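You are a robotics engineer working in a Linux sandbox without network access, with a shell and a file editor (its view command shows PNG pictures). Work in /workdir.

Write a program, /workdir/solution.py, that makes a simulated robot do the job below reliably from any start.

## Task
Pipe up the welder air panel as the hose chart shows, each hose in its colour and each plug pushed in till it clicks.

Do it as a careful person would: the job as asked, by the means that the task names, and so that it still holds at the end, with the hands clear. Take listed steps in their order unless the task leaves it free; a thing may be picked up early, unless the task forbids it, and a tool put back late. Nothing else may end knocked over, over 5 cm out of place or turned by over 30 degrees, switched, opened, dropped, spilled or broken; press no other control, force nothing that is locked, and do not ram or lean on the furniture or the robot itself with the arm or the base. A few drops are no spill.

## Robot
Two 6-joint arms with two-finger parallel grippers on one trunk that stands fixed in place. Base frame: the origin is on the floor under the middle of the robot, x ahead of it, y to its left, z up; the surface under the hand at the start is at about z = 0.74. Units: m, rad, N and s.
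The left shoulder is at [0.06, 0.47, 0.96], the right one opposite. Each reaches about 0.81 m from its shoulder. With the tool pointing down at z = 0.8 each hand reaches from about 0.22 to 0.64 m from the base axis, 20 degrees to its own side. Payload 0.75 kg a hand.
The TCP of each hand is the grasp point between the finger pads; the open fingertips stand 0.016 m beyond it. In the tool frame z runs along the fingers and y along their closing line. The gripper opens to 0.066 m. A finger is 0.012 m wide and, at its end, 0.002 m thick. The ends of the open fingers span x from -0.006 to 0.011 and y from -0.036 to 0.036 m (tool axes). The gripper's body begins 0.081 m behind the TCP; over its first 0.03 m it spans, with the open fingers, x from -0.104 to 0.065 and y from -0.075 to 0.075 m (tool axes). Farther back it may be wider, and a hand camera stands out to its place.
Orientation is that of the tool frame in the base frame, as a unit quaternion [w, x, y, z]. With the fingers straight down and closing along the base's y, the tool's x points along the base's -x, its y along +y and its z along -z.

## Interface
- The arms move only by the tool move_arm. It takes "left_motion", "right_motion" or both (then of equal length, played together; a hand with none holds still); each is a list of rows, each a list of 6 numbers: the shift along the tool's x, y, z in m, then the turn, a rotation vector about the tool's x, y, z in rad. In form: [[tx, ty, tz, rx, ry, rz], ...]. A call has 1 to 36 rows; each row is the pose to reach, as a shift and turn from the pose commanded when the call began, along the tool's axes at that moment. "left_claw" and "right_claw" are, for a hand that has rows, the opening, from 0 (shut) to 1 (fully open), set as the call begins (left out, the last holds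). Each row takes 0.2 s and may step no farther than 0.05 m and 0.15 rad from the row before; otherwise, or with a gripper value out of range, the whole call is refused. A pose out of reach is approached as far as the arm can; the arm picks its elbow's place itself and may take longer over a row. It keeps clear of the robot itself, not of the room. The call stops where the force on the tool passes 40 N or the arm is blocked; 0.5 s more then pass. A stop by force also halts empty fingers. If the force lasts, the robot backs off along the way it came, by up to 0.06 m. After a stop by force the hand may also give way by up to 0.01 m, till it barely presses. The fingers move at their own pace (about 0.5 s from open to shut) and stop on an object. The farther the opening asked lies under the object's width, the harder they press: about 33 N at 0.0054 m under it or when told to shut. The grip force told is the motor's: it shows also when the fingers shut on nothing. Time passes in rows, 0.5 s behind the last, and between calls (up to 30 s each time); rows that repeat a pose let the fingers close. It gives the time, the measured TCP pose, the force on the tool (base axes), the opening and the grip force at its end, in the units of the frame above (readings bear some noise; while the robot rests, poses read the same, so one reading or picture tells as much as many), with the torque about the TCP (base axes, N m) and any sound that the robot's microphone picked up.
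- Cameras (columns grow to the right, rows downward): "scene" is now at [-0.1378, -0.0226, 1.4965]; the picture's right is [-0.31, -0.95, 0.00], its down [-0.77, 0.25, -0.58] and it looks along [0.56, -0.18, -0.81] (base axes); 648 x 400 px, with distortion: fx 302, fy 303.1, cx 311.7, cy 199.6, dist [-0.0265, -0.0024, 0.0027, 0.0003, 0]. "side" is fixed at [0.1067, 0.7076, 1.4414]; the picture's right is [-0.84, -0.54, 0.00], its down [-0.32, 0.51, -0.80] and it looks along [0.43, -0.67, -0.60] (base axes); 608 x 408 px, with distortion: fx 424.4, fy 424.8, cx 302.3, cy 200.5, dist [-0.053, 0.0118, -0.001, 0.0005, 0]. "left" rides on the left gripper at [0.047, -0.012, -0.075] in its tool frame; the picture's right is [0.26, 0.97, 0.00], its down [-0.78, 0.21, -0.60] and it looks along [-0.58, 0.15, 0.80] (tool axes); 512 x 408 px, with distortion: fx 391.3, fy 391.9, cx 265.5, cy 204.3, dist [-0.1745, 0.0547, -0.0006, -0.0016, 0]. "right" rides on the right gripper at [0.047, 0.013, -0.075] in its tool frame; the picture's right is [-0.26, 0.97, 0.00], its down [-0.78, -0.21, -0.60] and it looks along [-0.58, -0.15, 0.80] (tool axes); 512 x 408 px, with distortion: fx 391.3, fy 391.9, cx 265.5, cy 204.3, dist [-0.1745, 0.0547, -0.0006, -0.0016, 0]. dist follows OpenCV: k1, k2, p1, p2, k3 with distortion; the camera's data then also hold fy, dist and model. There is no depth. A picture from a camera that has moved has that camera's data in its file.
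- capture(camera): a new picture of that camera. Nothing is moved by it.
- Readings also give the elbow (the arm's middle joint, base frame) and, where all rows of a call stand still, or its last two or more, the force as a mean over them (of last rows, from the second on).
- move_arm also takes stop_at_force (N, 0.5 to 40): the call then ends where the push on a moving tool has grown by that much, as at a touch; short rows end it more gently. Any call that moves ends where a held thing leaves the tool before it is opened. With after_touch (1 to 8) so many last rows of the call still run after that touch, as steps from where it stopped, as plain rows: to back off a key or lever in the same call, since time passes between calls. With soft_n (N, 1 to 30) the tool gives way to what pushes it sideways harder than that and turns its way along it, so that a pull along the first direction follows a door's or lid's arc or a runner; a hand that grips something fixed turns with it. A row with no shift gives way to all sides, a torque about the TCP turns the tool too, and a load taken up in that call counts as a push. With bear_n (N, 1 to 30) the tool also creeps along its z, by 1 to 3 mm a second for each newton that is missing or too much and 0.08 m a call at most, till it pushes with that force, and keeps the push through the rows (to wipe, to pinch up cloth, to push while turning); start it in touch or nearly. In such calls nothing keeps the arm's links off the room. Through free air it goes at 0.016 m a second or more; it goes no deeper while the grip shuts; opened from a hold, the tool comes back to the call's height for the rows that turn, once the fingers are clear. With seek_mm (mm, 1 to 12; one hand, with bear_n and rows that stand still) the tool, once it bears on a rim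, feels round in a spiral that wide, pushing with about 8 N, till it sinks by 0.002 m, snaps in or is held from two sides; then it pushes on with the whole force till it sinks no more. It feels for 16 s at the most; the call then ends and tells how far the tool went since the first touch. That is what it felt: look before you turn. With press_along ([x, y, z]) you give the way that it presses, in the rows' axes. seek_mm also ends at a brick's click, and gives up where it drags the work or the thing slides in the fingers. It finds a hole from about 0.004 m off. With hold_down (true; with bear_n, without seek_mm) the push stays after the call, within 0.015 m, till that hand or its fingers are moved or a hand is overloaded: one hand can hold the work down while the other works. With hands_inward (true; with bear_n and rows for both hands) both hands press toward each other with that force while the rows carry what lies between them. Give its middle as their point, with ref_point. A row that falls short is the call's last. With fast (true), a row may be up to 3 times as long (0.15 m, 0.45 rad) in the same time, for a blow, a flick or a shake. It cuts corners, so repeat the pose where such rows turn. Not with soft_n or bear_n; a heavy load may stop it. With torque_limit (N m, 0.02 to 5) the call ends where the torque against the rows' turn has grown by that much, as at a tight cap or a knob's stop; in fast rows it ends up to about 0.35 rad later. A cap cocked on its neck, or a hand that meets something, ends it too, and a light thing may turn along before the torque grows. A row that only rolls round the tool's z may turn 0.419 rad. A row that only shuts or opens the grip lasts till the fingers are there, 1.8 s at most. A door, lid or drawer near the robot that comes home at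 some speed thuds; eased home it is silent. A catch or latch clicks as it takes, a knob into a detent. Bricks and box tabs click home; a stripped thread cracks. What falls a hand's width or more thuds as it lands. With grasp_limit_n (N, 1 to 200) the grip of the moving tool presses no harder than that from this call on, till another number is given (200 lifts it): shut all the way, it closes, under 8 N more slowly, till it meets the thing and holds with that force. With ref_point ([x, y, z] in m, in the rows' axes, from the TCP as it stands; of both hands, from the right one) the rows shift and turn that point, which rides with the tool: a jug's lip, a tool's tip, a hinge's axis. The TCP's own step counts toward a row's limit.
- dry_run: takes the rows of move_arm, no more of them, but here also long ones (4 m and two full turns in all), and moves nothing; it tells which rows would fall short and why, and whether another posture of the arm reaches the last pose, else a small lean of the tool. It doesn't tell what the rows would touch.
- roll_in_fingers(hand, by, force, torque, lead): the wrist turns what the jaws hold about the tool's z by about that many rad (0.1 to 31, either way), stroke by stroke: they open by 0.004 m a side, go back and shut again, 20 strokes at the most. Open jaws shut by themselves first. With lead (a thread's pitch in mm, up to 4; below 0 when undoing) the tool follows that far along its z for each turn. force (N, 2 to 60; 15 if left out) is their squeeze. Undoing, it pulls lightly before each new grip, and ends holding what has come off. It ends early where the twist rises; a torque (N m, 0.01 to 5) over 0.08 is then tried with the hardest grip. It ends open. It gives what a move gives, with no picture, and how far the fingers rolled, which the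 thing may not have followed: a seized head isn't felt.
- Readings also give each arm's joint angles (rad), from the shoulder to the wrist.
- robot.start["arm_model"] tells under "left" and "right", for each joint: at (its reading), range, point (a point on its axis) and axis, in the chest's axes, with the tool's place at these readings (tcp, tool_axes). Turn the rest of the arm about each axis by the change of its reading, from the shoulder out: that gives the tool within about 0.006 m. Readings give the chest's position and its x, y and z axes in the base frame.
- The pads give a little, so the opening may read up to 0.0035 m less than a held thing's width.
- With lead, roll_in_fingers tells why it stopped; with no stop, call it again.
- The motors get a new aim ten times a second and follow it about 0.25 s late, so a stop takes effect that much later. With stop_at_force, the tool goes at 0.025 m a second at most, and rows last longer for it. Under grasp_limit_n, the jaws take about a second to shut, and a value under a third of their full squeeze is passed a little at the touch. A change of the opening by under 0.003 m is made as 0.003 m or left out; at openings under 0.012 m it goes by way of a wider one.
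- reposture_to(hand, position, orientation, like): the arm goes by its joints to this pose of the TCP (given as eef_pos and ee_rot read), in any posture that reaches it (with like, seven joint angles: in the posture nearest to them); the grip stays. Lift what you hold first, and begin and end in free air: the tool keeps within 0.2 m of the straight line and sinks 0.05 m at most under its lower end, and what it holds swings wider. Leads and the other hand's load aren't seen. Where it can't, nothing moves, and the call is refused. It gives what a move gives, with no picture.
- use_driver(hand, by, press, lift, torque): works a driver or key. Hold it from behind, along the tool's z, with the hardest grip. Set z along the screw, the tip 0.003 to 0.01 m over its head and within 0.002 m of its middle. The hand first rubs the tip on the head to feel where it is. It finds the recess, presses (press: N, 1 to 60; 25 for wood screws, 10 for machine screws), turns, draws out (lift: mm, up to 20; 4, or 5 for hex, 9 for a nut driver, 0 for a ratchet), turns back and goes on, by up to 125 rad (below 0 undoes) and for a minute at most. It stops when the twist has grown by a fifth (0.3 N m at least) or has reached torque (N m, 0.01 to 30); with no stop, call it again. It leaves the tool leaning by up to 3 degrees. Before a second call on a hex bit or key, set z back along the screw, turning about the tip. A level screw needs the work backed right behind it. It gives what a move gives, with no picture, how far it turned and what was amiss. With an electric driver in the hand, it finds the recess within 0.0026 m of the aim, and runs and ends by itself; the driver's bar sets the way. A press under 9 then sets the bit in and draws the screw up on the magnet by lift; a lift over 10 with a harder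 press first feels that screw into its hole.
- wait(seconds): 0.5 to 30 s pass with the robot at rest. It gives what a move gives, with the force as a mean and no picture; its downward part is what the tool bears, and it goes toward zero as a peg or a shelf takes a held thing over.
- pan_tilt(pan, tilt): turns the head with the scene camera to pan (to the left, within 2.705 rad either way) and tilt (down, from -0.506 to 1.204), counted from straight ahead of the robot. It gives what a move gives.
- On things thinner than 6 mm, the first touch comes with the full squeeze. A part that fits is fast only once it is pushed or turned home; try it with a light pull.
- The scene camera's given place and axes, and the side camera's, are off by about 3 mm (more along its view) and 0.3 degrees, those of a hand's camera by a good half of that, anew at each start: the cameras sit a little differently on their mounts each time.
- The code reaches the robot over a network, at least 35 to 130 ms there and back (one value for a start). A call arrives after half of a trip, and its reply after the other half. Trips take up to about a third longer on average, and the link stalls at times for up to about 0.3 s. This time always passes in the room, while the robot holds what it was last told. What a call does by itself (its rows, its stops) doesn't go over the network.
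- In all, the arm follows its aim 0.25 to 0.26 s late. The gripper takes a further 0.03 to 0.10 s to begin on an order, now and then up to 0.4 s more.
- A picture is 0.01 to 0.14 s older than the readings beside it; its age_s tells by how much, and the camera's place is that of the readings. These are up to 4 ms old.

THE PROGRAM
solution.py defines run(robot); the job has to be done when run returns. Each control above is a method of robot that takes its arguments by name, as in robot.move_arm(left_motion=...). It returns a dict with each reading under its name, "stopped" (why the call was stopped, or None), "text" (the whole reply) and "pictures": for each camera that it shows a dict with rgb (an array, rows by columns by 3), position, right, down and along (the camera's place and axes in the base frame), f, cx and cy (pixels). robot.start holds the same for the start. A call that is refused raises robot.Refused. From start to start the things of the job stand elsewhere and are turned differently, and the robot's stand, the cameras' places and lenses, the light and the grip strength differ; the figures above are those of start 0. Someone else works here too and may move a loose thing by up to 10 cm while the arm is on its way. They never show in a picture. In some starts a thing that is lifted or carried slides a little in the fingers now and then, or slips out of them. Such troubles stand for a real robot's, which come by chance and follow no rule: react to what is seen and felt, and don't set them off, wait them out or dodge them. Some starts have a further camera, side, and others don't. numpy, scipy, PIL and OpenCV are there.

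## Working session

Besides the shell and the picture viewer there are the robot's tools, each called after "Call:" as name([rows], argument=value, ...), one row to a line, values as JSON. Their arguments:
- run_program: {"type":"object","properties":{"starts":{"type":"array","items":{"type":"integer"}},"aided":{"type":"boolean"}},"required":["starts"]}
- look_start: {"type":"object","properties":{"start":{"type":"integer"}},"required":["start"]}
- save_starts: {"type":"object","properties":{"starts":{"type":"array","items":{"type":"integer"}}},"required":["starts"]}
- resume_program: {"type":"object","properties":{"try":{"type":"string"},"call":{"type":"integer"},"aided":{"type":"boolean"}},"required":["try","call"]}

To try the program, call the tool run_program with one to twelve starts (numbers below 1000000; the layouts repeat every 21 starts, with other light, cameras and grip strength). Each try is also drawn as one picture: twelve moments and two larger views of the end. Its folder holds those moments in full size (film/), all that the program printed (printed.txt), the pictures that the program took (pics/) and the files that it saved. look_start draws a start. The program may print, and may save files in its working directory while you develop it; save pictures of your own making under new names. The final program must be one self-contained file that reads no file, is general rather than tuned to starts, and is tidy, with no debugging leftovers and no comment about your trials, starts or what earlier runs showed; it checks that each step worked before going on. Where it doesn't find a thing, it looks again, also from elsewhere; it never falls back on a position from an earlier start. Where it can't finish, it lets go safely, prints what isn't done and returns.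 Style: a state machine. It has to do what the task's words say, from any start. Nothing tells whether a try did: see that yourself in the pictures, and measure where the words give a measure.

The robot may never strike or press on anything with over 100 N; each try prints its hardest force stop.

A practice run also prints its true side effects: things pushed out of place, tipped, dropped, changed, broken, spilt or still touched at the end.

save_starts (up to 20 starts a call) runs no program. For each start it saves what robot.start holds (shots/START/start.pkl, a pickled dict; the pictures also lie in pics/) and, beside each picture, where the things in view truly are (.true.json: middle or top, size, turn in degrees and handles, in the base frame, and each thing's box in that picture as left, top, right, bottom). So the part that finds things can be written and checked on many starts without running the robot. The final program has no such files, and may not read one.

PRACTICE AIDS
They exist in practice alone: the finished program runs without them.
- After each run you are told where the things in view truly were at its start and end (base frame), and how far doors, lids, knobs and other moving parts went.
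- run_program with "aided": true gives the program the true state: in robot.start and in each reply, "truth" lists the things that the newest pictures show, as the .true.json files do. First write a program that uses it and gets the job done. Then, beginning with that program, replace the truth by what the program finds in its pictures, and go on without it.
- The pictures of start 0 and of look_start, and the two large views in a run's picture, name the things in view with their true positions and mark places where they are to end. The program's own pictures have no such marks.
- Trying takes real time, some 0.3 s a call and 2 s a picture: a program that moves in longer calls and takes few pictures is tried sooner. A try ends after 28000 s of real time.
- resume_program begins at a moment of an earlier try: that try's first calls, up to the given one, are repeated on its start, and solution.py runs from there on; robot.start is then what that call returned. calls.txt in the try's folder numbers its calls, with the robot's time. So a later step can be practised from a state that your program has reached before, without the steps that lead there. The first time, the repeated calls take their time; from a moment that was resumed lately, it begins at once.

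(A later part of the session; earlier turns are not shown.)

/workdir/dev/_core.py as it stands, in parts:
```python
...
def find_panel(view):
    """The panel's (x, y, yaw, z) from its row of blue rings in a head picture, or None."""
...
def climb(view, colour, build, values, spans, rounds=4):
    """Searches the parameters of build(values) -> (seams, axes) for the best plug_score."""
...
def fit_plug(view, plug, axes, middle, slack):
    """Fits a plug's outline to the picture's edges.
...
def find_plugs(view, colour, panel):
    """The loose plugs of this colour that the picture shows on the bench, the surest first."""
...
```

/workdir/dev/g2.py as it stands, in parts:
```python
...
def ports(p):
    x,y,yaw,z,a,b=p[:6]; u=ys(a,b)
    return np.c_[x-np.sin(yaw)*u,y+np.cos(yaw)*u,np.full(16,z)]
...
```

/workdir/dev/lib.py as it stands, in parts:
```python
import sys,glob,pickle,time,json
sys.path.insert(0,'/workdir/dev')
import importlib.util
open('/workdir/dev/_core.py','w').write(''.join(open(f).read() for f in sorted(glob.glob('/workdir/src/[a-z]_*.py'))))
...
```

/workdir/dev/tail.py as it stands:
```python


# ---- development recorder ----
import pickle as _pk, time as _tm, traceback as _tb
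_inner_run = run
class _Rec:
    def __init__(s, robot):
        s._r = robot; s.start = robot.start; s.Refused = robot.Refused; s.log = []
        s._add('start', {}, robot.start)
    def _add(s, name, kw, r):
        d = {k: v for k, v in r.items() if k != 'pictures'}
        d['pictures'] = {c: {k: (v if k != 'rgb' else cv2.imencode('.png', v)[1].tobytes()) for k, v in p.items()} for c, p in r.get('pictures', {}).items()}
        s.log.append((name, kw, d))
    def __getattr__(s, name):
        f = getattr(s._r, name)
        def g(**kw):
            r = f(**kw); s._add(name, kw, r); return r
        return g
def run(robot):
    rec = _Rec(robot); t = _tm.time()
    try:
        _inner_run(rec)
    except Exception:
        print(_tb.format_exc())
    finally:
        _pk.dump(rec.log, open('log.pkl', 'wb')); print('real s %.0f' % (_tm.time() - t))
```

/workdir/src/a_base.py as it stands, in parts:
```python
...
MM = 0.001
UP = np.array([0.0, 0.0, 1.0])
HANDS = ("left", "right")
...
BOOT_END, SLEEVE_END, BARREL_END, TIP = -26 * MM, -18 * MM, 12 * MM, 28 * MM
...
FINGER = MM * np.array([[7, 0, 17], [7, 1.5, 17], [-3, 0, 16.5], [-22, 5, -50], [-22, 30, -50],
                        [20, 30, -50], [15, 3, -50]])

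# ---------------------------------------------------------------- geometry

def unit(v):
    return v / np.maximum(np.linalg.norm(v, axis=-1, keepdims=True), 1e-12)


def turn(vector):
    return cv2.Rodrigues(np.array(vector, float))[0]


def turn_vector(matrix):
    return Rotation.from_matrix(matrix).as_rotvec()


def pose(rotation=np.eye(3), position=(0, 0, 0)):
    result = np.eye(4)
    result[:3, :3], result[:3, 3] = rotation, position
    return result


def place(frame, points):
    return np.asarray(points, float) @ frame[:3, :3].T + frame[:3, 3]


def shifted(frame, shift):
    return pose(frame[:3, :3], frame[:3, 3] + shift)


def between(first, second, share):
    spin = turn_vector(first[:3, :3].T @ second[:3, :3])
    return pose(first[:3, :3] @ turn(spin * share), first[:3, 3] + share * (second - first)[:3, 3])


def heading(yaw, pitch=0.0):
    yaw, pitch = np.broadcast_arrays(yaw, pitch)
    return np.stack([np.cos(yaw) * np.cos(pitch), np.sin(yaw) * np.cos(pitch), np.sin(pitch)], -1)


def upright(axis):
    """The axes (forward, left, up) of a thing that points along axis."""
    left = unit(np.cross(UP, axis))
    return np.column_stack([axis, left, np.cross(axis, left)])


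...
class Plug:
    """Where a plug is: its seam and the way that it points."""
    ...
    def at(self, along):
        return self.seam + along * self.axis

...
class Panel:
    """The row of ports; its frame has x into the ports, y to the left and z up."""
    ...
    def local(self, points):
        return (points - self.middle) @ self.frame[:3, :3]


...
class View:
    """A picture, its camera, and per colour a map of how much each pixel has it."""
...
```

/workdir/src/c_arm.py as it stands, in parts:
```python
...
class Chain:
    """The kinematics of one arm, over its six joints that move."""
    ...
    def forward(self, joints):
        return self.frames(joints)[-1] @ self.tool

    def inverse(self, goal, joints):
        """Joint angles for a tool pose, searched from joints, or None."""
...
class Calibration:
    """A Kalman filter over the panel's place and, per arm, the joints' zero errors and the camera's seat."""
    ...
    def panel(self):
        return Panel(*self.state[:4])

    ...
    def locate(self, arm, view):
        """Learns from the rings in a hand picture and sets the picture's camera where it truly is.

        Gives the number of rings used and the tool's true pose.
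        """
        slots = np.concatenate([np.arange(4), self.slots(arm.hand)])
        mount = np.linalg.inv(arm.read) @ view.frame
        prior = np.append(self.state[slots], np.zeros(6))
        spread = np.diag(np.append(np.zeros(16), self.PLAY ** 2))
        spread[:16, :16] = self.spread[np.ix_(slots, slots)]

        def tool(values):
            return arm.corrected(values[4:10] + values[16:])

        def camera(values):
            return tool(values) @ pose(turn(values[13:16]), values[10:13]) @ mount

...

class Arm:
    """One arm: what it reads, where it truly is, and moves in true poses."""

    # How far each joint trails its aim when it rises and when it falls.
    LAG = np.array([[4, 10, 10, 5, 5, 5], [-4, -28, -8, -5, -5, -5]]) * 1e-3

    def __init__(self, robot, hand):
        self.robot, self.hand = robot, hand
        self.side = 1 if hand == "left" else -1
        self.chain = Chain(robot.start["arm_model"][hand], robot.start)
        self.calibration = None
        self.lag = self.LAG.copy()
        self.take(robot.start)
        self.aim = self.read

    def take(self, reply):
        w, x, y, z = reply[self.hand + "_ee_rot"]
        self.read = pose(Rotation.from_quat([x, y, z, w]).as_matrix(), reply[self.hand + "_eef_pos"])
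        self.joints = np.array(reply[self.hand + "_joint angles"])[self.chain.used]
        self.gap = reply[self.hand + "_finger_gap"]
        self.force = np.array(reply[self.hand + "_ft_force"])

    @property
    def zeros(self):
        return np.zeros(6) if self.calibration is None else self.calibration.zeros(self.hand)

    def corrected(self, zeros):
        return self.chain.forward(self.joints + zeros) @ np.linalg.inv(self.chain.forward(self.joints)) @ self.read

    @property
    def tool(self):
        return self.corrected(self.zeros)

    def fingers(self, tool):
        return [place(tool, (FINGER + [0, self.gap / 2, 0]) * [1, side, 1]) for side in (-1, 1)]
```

View /workdir/dev/m1.png

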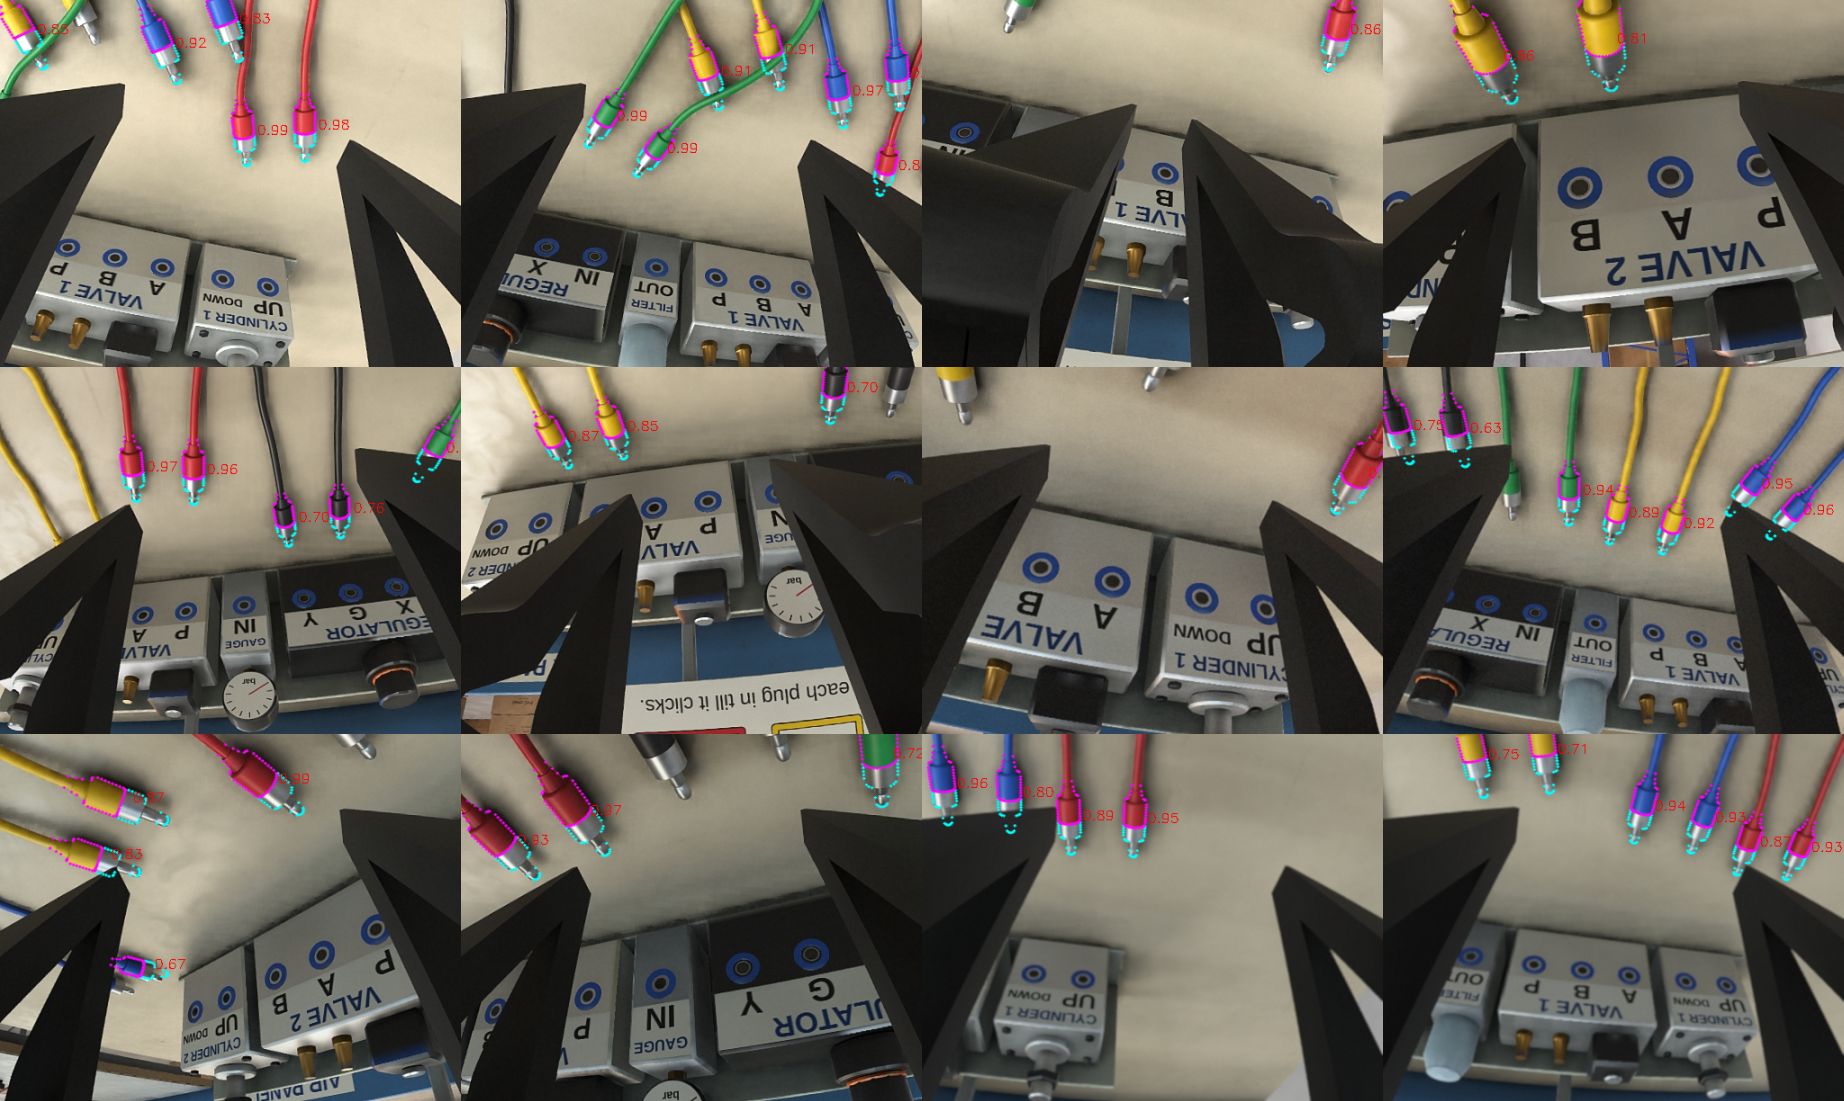

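```bash
cd /workdir; python3 - <<'E'
s=open('src/c_arm.py').read()
i=s.index('class Arm:')
s=s[:i]+'''class Arm:
    """One arm: what it reads, where it truly is, and moves in true poses."""

    # How far each joint trails its aim when it rises and when it falls.
    LAG = np.array([[4, 10, 10, 5, 5, 5], [-4, -28, -8, -5, -5, -5]]) * 1e-3

    def __init__(self, robot, hand):
        self.robot, self.hand = robot, hand
        self.side = 1 if hand == "left" else -1
        self.chain = Chain(robot.start["arm_model"][hand], robot.start)
        self.calibration = None
        self.lag = self.LAG.copy()
        self.take(robot.start)
        self.aim = self.read
        self.mount = np.linalg.inv(self.read) @ View(robot.start["pictures"][hand]).frame

    def take(self, reply):
        w, x, y, z = reply[self.hand + "_ee_rot"]
        self.joints = np.array(reply[self.hand + "_joint angles"])[self.chain.used]
        self.settle_at(pose(Rotation.from_quat([x, y, z, w]).as_matrix(), reply[self.hand + "_eef_pos"]))
        self.gap = reply[self.hand + "_finger_gap"]
        self.force = np.array(reply[self.hand + "_ft_force"])

    def settle_at(self, read):
        joints = self.chain.inverse(read, self.joints)
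        self.read, self.joints = read, self.joints if joints is None else joints

    @property
    def zeros(self):
        return np.zeros(6) if self.calibration is None else self.calibration.zeros(self.hand)

    @property
    def tool(self):
        return self.chain.forward(self.joints + self.zeros)

    def fingers(self, tool):
        return [place(tool, (FINGER + [0, self.gap / 2, 0]) * [1, side, 1]) for side in (-1, 1)]

    def solve(self, goal, joints=None):
        """The joint readings at which the tool is truly at goal, or None."""
        found = self.chain.inverse(goal, (self.joints if joints is None else joints) + self.zeros)
        return None if found is None else found - self.zeros

    def jump(self, goal):
        """Goes to a read pose by the joints, after which the commanded pose is known exactly."""
        x, y, z, w = Rotation.from_matrix(goal[:3, :3]).as_quat()
        like = np.zeros(7)
        like[self.chain.used] = self.chain.inverse(goal, self.joints)
        self.take(self.robot.reposture_to(hand=self.hand, position=goal[:3, 3].tolist(),
                                          orientation=[float(w), float(x), float(y), float(z)], like=like.tolist()))
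        self.aim = goal

    def send(self, aims, opening=None, **options):
        """Commands read poses, one a row."""
        steps = [np.linalg.inv(self.aim) @ aim for aim in aims]
        options[self.hand + "_motion"] = [np.append(step[:3, 3], turn_vector(step[:3, :3])).tolist() for step in steps]
        if opening is not None:
            options[self.hand + "_claw"] = float(np.clip(opening / FULL_OPENING, 0, 1))
        reply = self.robot.move_arm(**options)
        self.take(reply)
        self.aim = self.read if "now the measured one" in reply["text"] else aims[-1]
        return reply

    def move(self, goals, step=0.035, opening=None, rest=0, **options):
        """Moves the tool through true poses in straight lines, leading each joint by its lag."""
        start = joints = self.joints
        lead = self.chain.inverse(self.aim, joints) - joints
        way, tool, aims = np.zeros(6), self.tool, [self.aim]
        for goal in goals:
            for share in shares(tool, goal, step, 0.11):
                ahead = self.solve(between(tool, goal, share), joints)
                if ahead is None:
                    raise Trouble("the way is out of reach")
                change = ahead - joints
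                way = np.where(np.abs(change) > 7e-4, np.sign(change), way)
                lead = np.where(way > 0, self.lag[0], np.where(way < 0, self.lag[1], lead))
                joints, aim = ahead, self.chain.forward(ahead + lead)
                aims += [between(aims[-1], aim, part) for part in shares(aims[-1], aim, 0.048, 0.145)]
            tool = goal
        aims = aims[1:] + aims[-1:] * rest
        for first in range(0, len(aims), 36):
            reply = self.send(aims[first:first + 36], opening, **options)
            if reply["stopped"]:
                return reply
        moved = (np.abs(self.joints - start) > 1e-3) & (np.abs(joints - self.joints) < 0.02)
        for row, sign in enumerate((1, -1)):
            self.lag[row] += np.where(moved & (way == sign), 0.7 * (joints + lead - self.joints - self.lag[row]), 0)
        print("   move", self.hand[0], np.round(goal[:3, 3], 3), "err", np.round(1000 * (self.tool - goal)[:3, 3], 1), "q", np.round(1000 * (self.joints - joints)).astype(int), "way", way.astype(int), "F", self.force, "t", reply["clock"])
        return reply

    def look(self):
        """A picture from the hand's camera, placed where it truly is, with the tool's true pose."""
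        view = View(self.robot.capture(camera=self.hand)["pictures"][self.hand])
        self.settle_at(view.frame @ np.linalg.inv(self.mount))
        view.rings, view.tool = self.calibration.locate(self, view)
        return view


def shares(first, second, step, angle):
    """Equal parts of the way between two poses, none longer than step or turning more than angle."""
    spin = np.linalg.norm(turn_vector(first[:3, :3].T @ second[:3, :3]))
    count = int(np.ceil(max(np.linalg.norm((second - first)[:3, 3]) / step, spin / angle, 1e-6)))
    return np.arange(1, count + 1) / count


'''
s=s.replace("        mount = np.linalg.inv(arm.read) @ view.frame\n","").replace("return arm.corrected(values[4:10] + values[16:])","return arm.chain.forward(arm.joints + values[4:10] + values[16:])").replace("values[10:13]) @ mount","values[10:13]) @ arm.mount")
open('src/c_arm.py','w').write(s)
s=open('src/a_base.py').read()
s=s.replace('''

# ---------------------------------------------------------------- geometry''','''FULL_OPENING = 66 * MM


class Trouble(Exception):
    """A step did not work out."""


# ---------------------------------------------------------------- geometry''')
open('src/a_base.py','w').write(s)
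s=open('dev/tail.py').read()
s=s.replace("    rec = _Rec(robot); t = _tm.time()\n","    import sys\n    rec = _Rec(robot); t = _tm.time(); out = sys.stdout; sys.stdout = open('trace.txt', 'w'); np.set_printoptions(suppress=True, linewidth=200)\n")
s=s.replace("print('real s %.0f' % (_tm.time() - t))","sys.stdout.close(); sys.stdout = out; print(open('trace.txt').read().strip().split(chr(10))[-1][:200]); print('real s %.0f' % (_tm.time() - t))")
s=s.replace("            r = f(**kw); s._add(name, kw, r); return r","""            r = f(**kw); s._add(name, kw, r)
            ex = [l for l in r['text'].split(chr(10)) if not l.startswith(('clock', 'left_', 'right_', 'chest', 'head', 'taken', 'stops so far')) and 'allow a turn' not in l]
            if ex or name == 'capture': print('  #%d' % (len(s.log) - 1), name, kw.get('camera', ''), ' | '.join(ex))
            return r""")
open('dev/tail.py','w').write(s)
E
cat > dev/e2.py <<'E'
GRIP = np.array([2 * MM, 0, 12 * MM])
def hold(axis, tilt, roll=0.0):
    return upright(axis) @ turn([roll, 0, 0]) @ turn([0, -tilt, 0]) @ np.diag([-1.0, 1, -1])
def grip_pose(plug, tilt, roll=0.0):
    R = hold(plug.axis, tilt, roll)
    return pose(R, plug.at(-9 * MM) - R @ GRIP)
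def show(p): return '%s %s yaw %.0f pitch %.0f s %.2f' % (p.colour, np.round(p.seam, 4), np.degrees(np.arctan2(p.axis[1], p.axis[0])), np.degrees(np.arcsin(p.axis[2])), p.score)
def held_plug(view, colour, tilt):
    axes = view.tool[:3, :3] @ hold(np.array([1., 0, 0]), tilt).T
    middle = place(view.tool, GRIP) + 9 * MM * axes[:, 0]
    def build(t): return middle + t[:, :3] @ axes.T, heading(t[:, 4], t[:, 3]) @ axes.T
    p = climb(view, colour, build, np.zeros(5), [8 * MM, 2 * MM, 5 * MM, 0.3, 0.05], 5)
    p, found = fit_plug(view, p, axes, middle, [5 * MM, 1.5 * MM, 3 * MM, 0.3, 0.04])
    print('   held', np.round(1000 * axes.T @ (p.seam - middle), 1), np.round(np.degrees(axes.T @ p.axis)[1:], 1), 'score %.2f found %.2f' % (p.score, found), 'rings', view.rings)
    return p.moved(np.linalg.inv(view.tool))
def port_pose(panel, port, held, out, roll):
    a = held.axis; y = unit(np.array([0, 1., 0]) - a[1] * a)
    R = panel.frame[:3, :3] @ turn([roll, 0, 0]) @ np.column_stack([a, y, np.cross(a, y)]).T
    return pose(R, panel.ports[port] - out * panel.inward - R @ held.at(TIP))
def run(robot):
    arms = {h: Arm(robot, h) for h in HANDS}; X = np.array([1., 0, 0])
    for a in arms.values(): a.jump(pose(hold(X, 0), (0.30, a.side * 0.47, 0.97)))
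    robot.pan_tilt(pan=0.0, tilt=0.78)
    cal = Calibration(find_panel(View(robot.capture(camera='scene')['pictures']['scene'])))
    tilt = 0.55
    for h, jobs in (('left', (('red', 2, -1), ('red', 1, 1), ('blue', 3, -1), ('blue', 0, 1))), ('right', (('blue', 14, -1), ('blue', 13, 1), ('red', 15, -1), ('red', 12, 1)))):
        a = arms[h]; a.calibration = cal; known = []
        for y in (0.36, 0.18):
            a.move([pose(hold(X, 0), (0.31, a.side * y + cal.panel.middle[1], 0.95))]); v = a.look()
            known += [p for c in ('red', 'blue') for p in find_plugs(v, c, cal.panel)]
        for p in known: print(show(p))
        for n, (colour, port, sg) in enumerate(jobs):
            try:
                if n:
                    a.move([pose(hold(X, 0.1), (0.36, cal.panel.ports[port][1] + a.side * 0.02, 0.93))], opening=0.066); v = a.look()
                    known = [p for p in find_plugs(v, colour, cal.panel) if cal.panel.local(p.seam)[0] < -0.022 or p.seam[2] < 0.76] + known
                P = [p for p in known if p.colour == colour]
                p = max(P, key=lambda p: sg * p.seam[1]) if n % 2 == 0 else P[0]
                print('JOB', h, port, show(p))
                for k in range(2):
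                    g = grip_pose(p, tilt)
                    a.move([shifted(g, (0.04 - 0.015 * k) * (UP - p.axis))], opening=0.04); v = a.look()
                    p = min(find_plugs(v, colour, cal.panel), key=lambda q: np.linalg.norm(q.seam - p.seam)); print('  ', show(p), v.rings)
                p.axis = unit(p.axis * [1, 1, 0]); g = grip_pose(p, tilt)
                a.move([shifted(g, 0.015 * UP - 0.01 * p.axis), g], step=0.015)
                if np.linalg.norm((a.tool - g)[:3, 3]) > 0.002: a.move([g])
                a.send([a.aim] * 3, opening=0.0); print('   gap', a.gap); held_plug(a.look(), colour, tilt)
                held = Plug(colour, GRIP + 9 * MM * hold(X, tilt)[0], hold(X, tilt)[0])
                roll = -a.side * (0.0 if n < 2 else 0.25)
                pre = port_pose(cal.panel, port, held, 0.03, roll)
                a.move([shifted(g, 0.06 * UP), shifted(pre, 0.02 * UP - 0.02 * X), pre], step=0.025)
                for out in (0.012, 0.004):
                    v = a.look(); held = held_plug(v, colour, tilt)
                    print('   tip', np.round(1000 * (cal.panel.local(held.moved(v.tool).at(TIP)) - [0, Panel.SIDEWAYS[port], 0]), 1))
                    a.move([port_pose(cal.panel, port, held, out, roll)], step=0.01)
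                v = a.look(); held = held_plug(v, colour, tilt)
                print('   tip', np.round(1000 * (cal.panel.local(held.moved(v.tool).at(TIP)) - [0, Panel.SIDEWAYS[port], 0]), 1))
                if n % 2:
                    r = a.send([a.aim] * 2, bear_n=25, seek_mm=4, press_along=(a.aim[:3, :3].T @ cal.panel.inward).tolist())
                    print('   tip', np.round(1000 * (cal.panel.local(held.moved(a.tool).at(TIP)) - [0, Panel.SIDEWAYS[port], 0]), 1), a.force, r['clock'], a.gap)
                    a.aim = a.read if False else a.aim
                    a.look(); a.send([a.aim] * 2, opening=0.03); a.jump(shifted(a.read, 0.03 * UP))
                else:
                    for d in (0.004, 0.012, 0.018, 0.023, 0.028, 0.033):
                        r = a.move([port_pose(cal.panel, port, held, -d, roll)], step=0.004); a.lag = a.LAG.copy()
                        print('   tip', np.round(1000 * (cal.panel.local(held.moved(a.tool).at(TIP)) - [0, Panel.SIDEWAYS[port], 0]), 1), a.gap)
                        if 'click' in r['text'] or r['stopped']: break
                    a.look(); a.move([a.tool], opening=0.03, rest=2)
                a.move([shifted(a.tool, 0.05 * UP - 0.03 * X)]); a.look()
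            except (Trouble, ValueError, IndexError) as e:
                print('failed', repr(e)); a.move([shifted(a.tool, 0.05 * UP - 0.03 * X)], opening=0.04)
        a.move([pose(hold(X, 0), (0.30, a.side * 0.47, 0.97))])
    robot.capture(camera='scene')
E
cat src/[a-c]_*.py dev/e2.py dev/tail.py > solution.py
```

```text
(no output)
```

Call:
run_program(starts=[1,13], aided=true)

```text
start 1: the program ran to its end; ended at 279 s after 200 calls; force stops 1, the hardest at 40 N; side effects: none; picture: runs/004_start1/film.png
truly, at the start (base frame, m): blue air hose middle [0.313, 0.268, 0.744]; blue hose plug middle [0.426, 0.26, 0.748], turned -106.0 degrees; blue hose plug middle [0.413, 0.214, 0.748], turned -106.0 degrees; red air hose middle [0.357, 0.376, 0.744]; red hose plug middle [0.463, 0.418, 0.748], turned -81.0 degrees; red hose plug middle [0.47, 0.371, 0.748], turned -81.0 degrees; yellow air hose middle [0.354, 0.138, 0.744]; yellow hose plug middle [0.464, 0.163, 0.748], turned -90.0 degrees; yellow hose plug middle [0.464, 0.115, 0.748], turned -90.0 degrees; black air hose middle [0.312, -0.058, 0.744]; black hose plug middle [0.419, -0.021, 0.748], turned -83.0 degrees; black hose plug middle [0.425, -0.068, 0.748], turned -83.0 degrees; green air hose middle [0.346, 0.037, 0.744]; green hose plug middle [0.453, 0.074, 0.748], turned -83.0 degrees; green hose plug middle [0.458, 0.027, 0.748], turned -83.0 degrees; yellow air hose middle [0.296, -0.276, 0.744]
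truly, at the end (base frame, m): blue air hose middle [0.404, 0.312, 0.751]; blue hose plug middle [0.522, 0.322, 0.764], turned -99.0 degrees; blue hose plug middle [0.496, 0.236, 0.748], turned -117.0 degrees; red air hose middle [0.412, 0.328, 0.744]; red hose plug middle [0.521, 0.348, 0.748], turned -91.0 degrees; red hose plug middle [0.523, 0.328, 0.748], turned -79.0 degrees; yellow air hose middle [0.354, 0.138, 0.744]; yellow hose plug middle [0.464, 0.163, 0.748], turned -90.0 degrees; yellow hose plug middle [0.464, 0.115, 0.748], turned -90.0 degrees; black air hose middle [0.312, -0.058, 0.744]; black hose plug middle [0.419, -0.021, 0.748], turned -83.0 degrees; black hose plug middle [0.425, -0.068, 0.748], turned -83.0 degrees; green air hose middle [0.346, 0.037, 0.744]; green hose plug middle [0.453, 0.074, 0.748], turned -83.0 degrees; green hose plug middle [0.458, 0.027, 0.748], turned -83.0 degrees; yellow air hose middle [0.295, -0.271, 0.744]
  #200 capture scene
real s 1487

start 13: the program ran to its end; ended at 250 s after 185 calls; force stops 1, the hardest at 41 N; side effects: none; picture: runs/004_start13/film.png
truly, at the start (base frame, m): blue air hose middle [0.374, 0.169, 0.744]; blue hose plug middle [0.487, 0.175, 0.748], turned -99.0 degrees; blue hose plug middle [0.48, 0.128, 0.748], turned -99.0 degrees; red air hose middle [0.344, 0.274, 0.744]; red hose plug middle [0.452, 0.309, 0.748], turned -85.0 degrees; red hose plug middle [0.457, 0.261, 0.748], turned -85.0 degrees; yellow air hose middle [0.348, 0.043, 0.744]; yellow hose plug middle [0.457, 0.072, 0.748], turned -87.0 degrees; yellow hose plug middle [0.46, 0.025, 0.748], turned -87.0 degrees; black air hose middle [0.394, -0.144, 0.744]; black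 hose plug middle [0.507, -0.129, 0.748], turned -95.0 degrees; black hose plug middle [0.503, -0.177, 0.748], turned -95.0 degrees; green air hose middle [0.288, -0.055, 0.744]; green hose plug middle [0.394, -0.015, 0.748], turned -82.0 degrees; green hose plug middle [0.401, -0.063, 0.748], turned -82.0 degrees; yellow air hose middle [0.328, -0.372, 0.744]
truly, at the end (base frame, m): blue air hose middle [0.416, 0.128, 0.759]; blue hose plug middle [0.52, 0.185, 0.748], turned -75.0 degrees; blue hose plug middle [0.528, 0.111, 0.788], turned -88.0 degrees; red air hose middle [0.413, 0.159, 0.746]; red hose plug middle [0.521, 0.216, 0.748], turned -77.0 degrees; red hose plug middle [0.523, 0.106, 0.748], turned -101.0 degrees; yellow air hose middle [0.348, 0.043, 0.744]; yellow hose plug middle [0.457, 0.072, 0.748], turned -87.0 degrees; yellow hose plug middle [0.46, 0.025, 0.748], turned -87.0 degrees; black air hose middle [0.394, -0.144, 0.744]; black hose plug middle [0.507, -0.129, 0.748], turned -95.0 degrees; black hose plug middle [0.503, -0.177, 0.748], turned -95.0 degrees; green air hose middle [0.288, -0.055, 0.744]; green hose plug middle [0.394, -0.015, 0.748], turned -82.0 degrees; green hose plug middle [0.401, -0.063, 0.748], turned -82.0 degrees; yellow air hose middle [0.329, -0.379, 0.744]
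  #185 capture scene
real s 1390
```

```bash
cd /workdir; ls; ls runs; ls runs/004_start1 | head -20; cat dev/e2.py; cat dev/tail.py
```

```text
dev
pics
runs
shots
solution.py
src
start0
002_start0
003_start0
003_start1
003_start5
004_start1
004_start13
calls.txt
film
film.png
log.pkl
pics
printed.txt
solution.py
trace.txt
GRIP = np.array([2 * MM, 0, 12 * MM])
def hold(axis, tilt, roll=0.0):
    return upright(axis) @ turn([roll, 0, 0]) @ turn([0, -tilt, 0]) @ np.diag([-1.0, 1, -1])
def grip_pose(plug, tilt, roll=0.0):
    R = hold(plug.axis, tilt, roll)
    return pose(R, plug.at(-9 * MM) - R @ GRIP)
def show(p): return '%s %s yaw %.0f pitch %.0f s %.2f' % (p.colour, np.round(p.seam, 4), np.degrees(np.arctan2(p.axis[1], p.axis[0])), np.degrees(np.arcsin(p.axis[2])), p.score)
def held_plug(view, colour, tilt):
    axes = view.tool[:3, :3] @ hold(np.array([1., 0, 0]), tilt).T
    middle = place(view.tool, GRIP) + 9 * MM * axes[:, 0]
    def build(t): return middle + t[:, :3] @ axes.T, heading(t[:, 4], t[:, 3]) @ axes.T
    p = climb(view, colour, build, np.zeros(5), [8 * MM, 2 * MM, 5 * MM, 0.3, 0.05], 5)
    p, found = fit_plug(view, p, axes, middle, [5 * MM, 1.5 * MM, 3 * MM, 0.3, 0.04])
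    print('   held', np.round(1000 * axes.T @ (p.seam - middle), 1), np.round(np.degrees(axes.T @ p.axis)[1:], 1), 'score %.2f found %.2f' % (p.score, found), 'rings', view.rings)
    return p.moved(np.linalg.inv(view.tool))
def port_pose(panel, port, held, out, roll):
    a = held.axis; y = unit(np.array([0, 1., 0]) - a[1] * a)
    R = panel.frame[:3, :3] @ turn([roll, 0, 0]) @ np.column_stack([a, y, np.cross(a, y)]).T
    return pose(R, panel.ports[port] - out * panel.inward - R @ held.at(TIP))
def run(robot):
    arms = {h: Arm(robot, h) for h in HANDS}; X = np.array([1., 0, 0])
    for a in arms.values(): a.jump(pose(hold(X, 0), (0.30, a.side * 0.47, 0.97)))
    robot.pan_tilt(pan=0.0, tilt=0.78)
    cal = Calibration(find_panel(View(robot.capture(camera='scene')['pictures']['scene'])))
    tilt = 0.55
    for h, jobs in (('left', (('red', 2, -1), ('red', 1, 1), ('blue', 3, -1), ('blue', 0, 1))), ('right', (('blue', 14, -1), ('blue', 13, 1), ('red', 15, -1), ('red', 12, 1)))):
        a = arms[h]; a.calibration = cal; known = []
        for y in (0.36, 0.18):
            a.move([pose(hold(X, 0), (0.31, a.side * y + cal.panel.middle[1], 0.95))]); v = a.look()
            known += [p for c in ('red', 'blue') for p in find_plugs(v, c, cal.panel)]
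        for p in known: print(show(p))
        for n, (colour, port, sg) in enumerate(jobs):
            try:
                if n:
                    a.move([pose(hold(X, 0.1), (0.36, cal.panel.ports[port][1] + a.side * 0.02, 0.93))], opening=0.066); v = a.look()
                    known = [p for p in find_plugs(v, colour, cal.panel) if cal.panel.local(p.seam)[0] < -0.022 or p.seam[2] < 0.76] + known
                P = [p for p in known if p.colour == colour]
                p = max(P, key=lambda p: sg * p.seam[1]) if n % 2 == 0 else P[0]
                print('JOB', h, port, show(p))
                for k in range(2):
                    g = grip_pose(p, tilt)
                    a.move([shifted(g, (0.04 - 0.015 * k) * (UP - p.axis))], opening=0.04); v = a.look()
                    p = min(find_plugs(v, colour, cal.panel), key=lambda q: np.linalg.norm(q.seam - p.seam)); print('  ', show(p), v.rings)
                p.axis = unit(p.axis * [1, 1, 0]); g = grip_pose(p, tilt)
                a.move([shifted(g, 0.015 * UP - 0.01 * p.axis), g], step=0.015)
                if np.linalg.norm((a.tool - g)[:3, 3]) > 0.002: a.move([g])
                a.send([a.aim] * 3, opening=0.0); print('   gap', a.gap); held_plug(a.look(), colour, tilt)
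                held = Plug(colour, GRIP + 9 * MM * hold(X, tilt)[0], hold(X, tilt)[0])
                roll = -a.side * (0.0 if n < 2 else 0.25)
                pre = port_pose(cal.panel, port, held, 0.03, roll)
                a.move([shifted(g, 0.06 * UP), shifted(pre, 0.02 * UP - 0.02 * X), pre], step=0.025)
                for out in (0.012, 0.004):
                    v = a.look(); held = held_plug(v, colour, tilt)
                    print('   tip', np.round(1000 * (cal.panel.local(held.moved(v.tool).at(TIP)) - [0, Panel.SIDEWAYS[port], 0]), 1))
                    a.move([port_pose(cal.panel, port, held, out, roll)], step=0.01)
                v = a.look(); held = held_plug(v, colour, tilt)
                print('   tip', np.round(1000 * (cal.panel.local(held.moved(v.tool).at(TIP)) - [0, Panel.SIDEWAYS[port], 0]), 1))
                if n % 2:
                    r = a.send([a.aim] * 2, bear_n=25, seek_mm=4, press_along=(a.aim[:3, :3].T @ cal.panel.inward).tolist())
                    print('   tip', np.round(1000 * (cal.panel.local(held.moved(a.tool).at(TIP)) - [0, Panel.SIDEWAYS[port], 0]), 1), a.force, r['clock'], a.gap)
                    a.aim = a.read if False else a.aim
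                    a.look(); a.send([a.aim] * 2, opening=0.03); a.jump(shifted(a.read, 0.03 * UP))
                else:
                    for d in (0.004, 0.012, 0.018, 0.023, 0.028, 0.033):
                        r = a.move([port_pose(cal.panel, port, held, -d, roll)], step=0.004); a.lag = a.LAG.copy()
                        print('   tip', np.round(1000 * (cal.panel.local(held.moved(a.tool).at(TIP)) - [0, Panel.SIDEWAYS[port], 0]), 1), a.gap)
                        if 'click' in r['text'] or r['stopped']: break
                    a.look(); a.move([a.tool], opening=0.03, rest=2)
                a.move([shifted(a.tool, 0.05 * UP - 0.03 * X)]); a.look()
            except (Trouble, ValueError, IndexError) as e:
                print('failed', repr(e)); a.move([shifted(a.tool, 0.05 * UP - 0.03 * X)], opening=0.04)
        a.move([pose(hold(X, 0), (0.30, a.side * 0.47, 0.97))])
    robot.capture(camera='scene')


# ---- development recorder ----
import pickle as _pk, time as _tm, traceback as _tb
_inner_run = run
class _Rec:
    def __init__(s, robot):
        s._r = robot; s.start = robot.start; s.Refused = robot.Refused; s.log = []
        s._add('start', {}, robot.start)
    def _add(s, name, kw, r):
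        d = {k: v for k, v in r.items() if k != 'pictures'}
        d['pictures'] = {c: {k: (v if k != 'rgb' else cv2.imencode('.png', v)[1].tobytes()) for k, v in p.items()} for c, p in r.get('pictures', {}).items()}
        s.log.append((name, kw, d))
    def __getattr__(s, name):
        f = getattr(s._r, name)
        def g(**kw):
            r = f(**kw); s._add(name, kw, r)
            ex = [l for l in r['text'].split(chr(10)) if not l.startswith(('clock', 'left_', 'right_', 'chest', 'head', 'taken', 'stops so far')) and 'allow a turn' not in l]
            if ex or name == 'capture': print('  #%d' % (len(s.log) - 1), name, kw.get('camera', ''), ' | '.join(ex))
            return r
        return g
def run(robot):
    import sys
    rec = _Rec(robot); t = _tm.time(); out = sys.stdout; sys.stdout = open('trace.txt', 'w'); np.set_printoptions(suppress=True, linewidth=200)
    try:
        _inner_run(rec)
    except Exception:
        print(_tb.format_exc())
    finally:
        _pk.dump(rec.log, open('log.pkl', 'wb')); sys.stdout.close(); sys.stdout = out; print(open('trace.txt').read().strip().split(chr(10))[-1][:200]); print('real s %.0f' % (_tm.time() - t))
```

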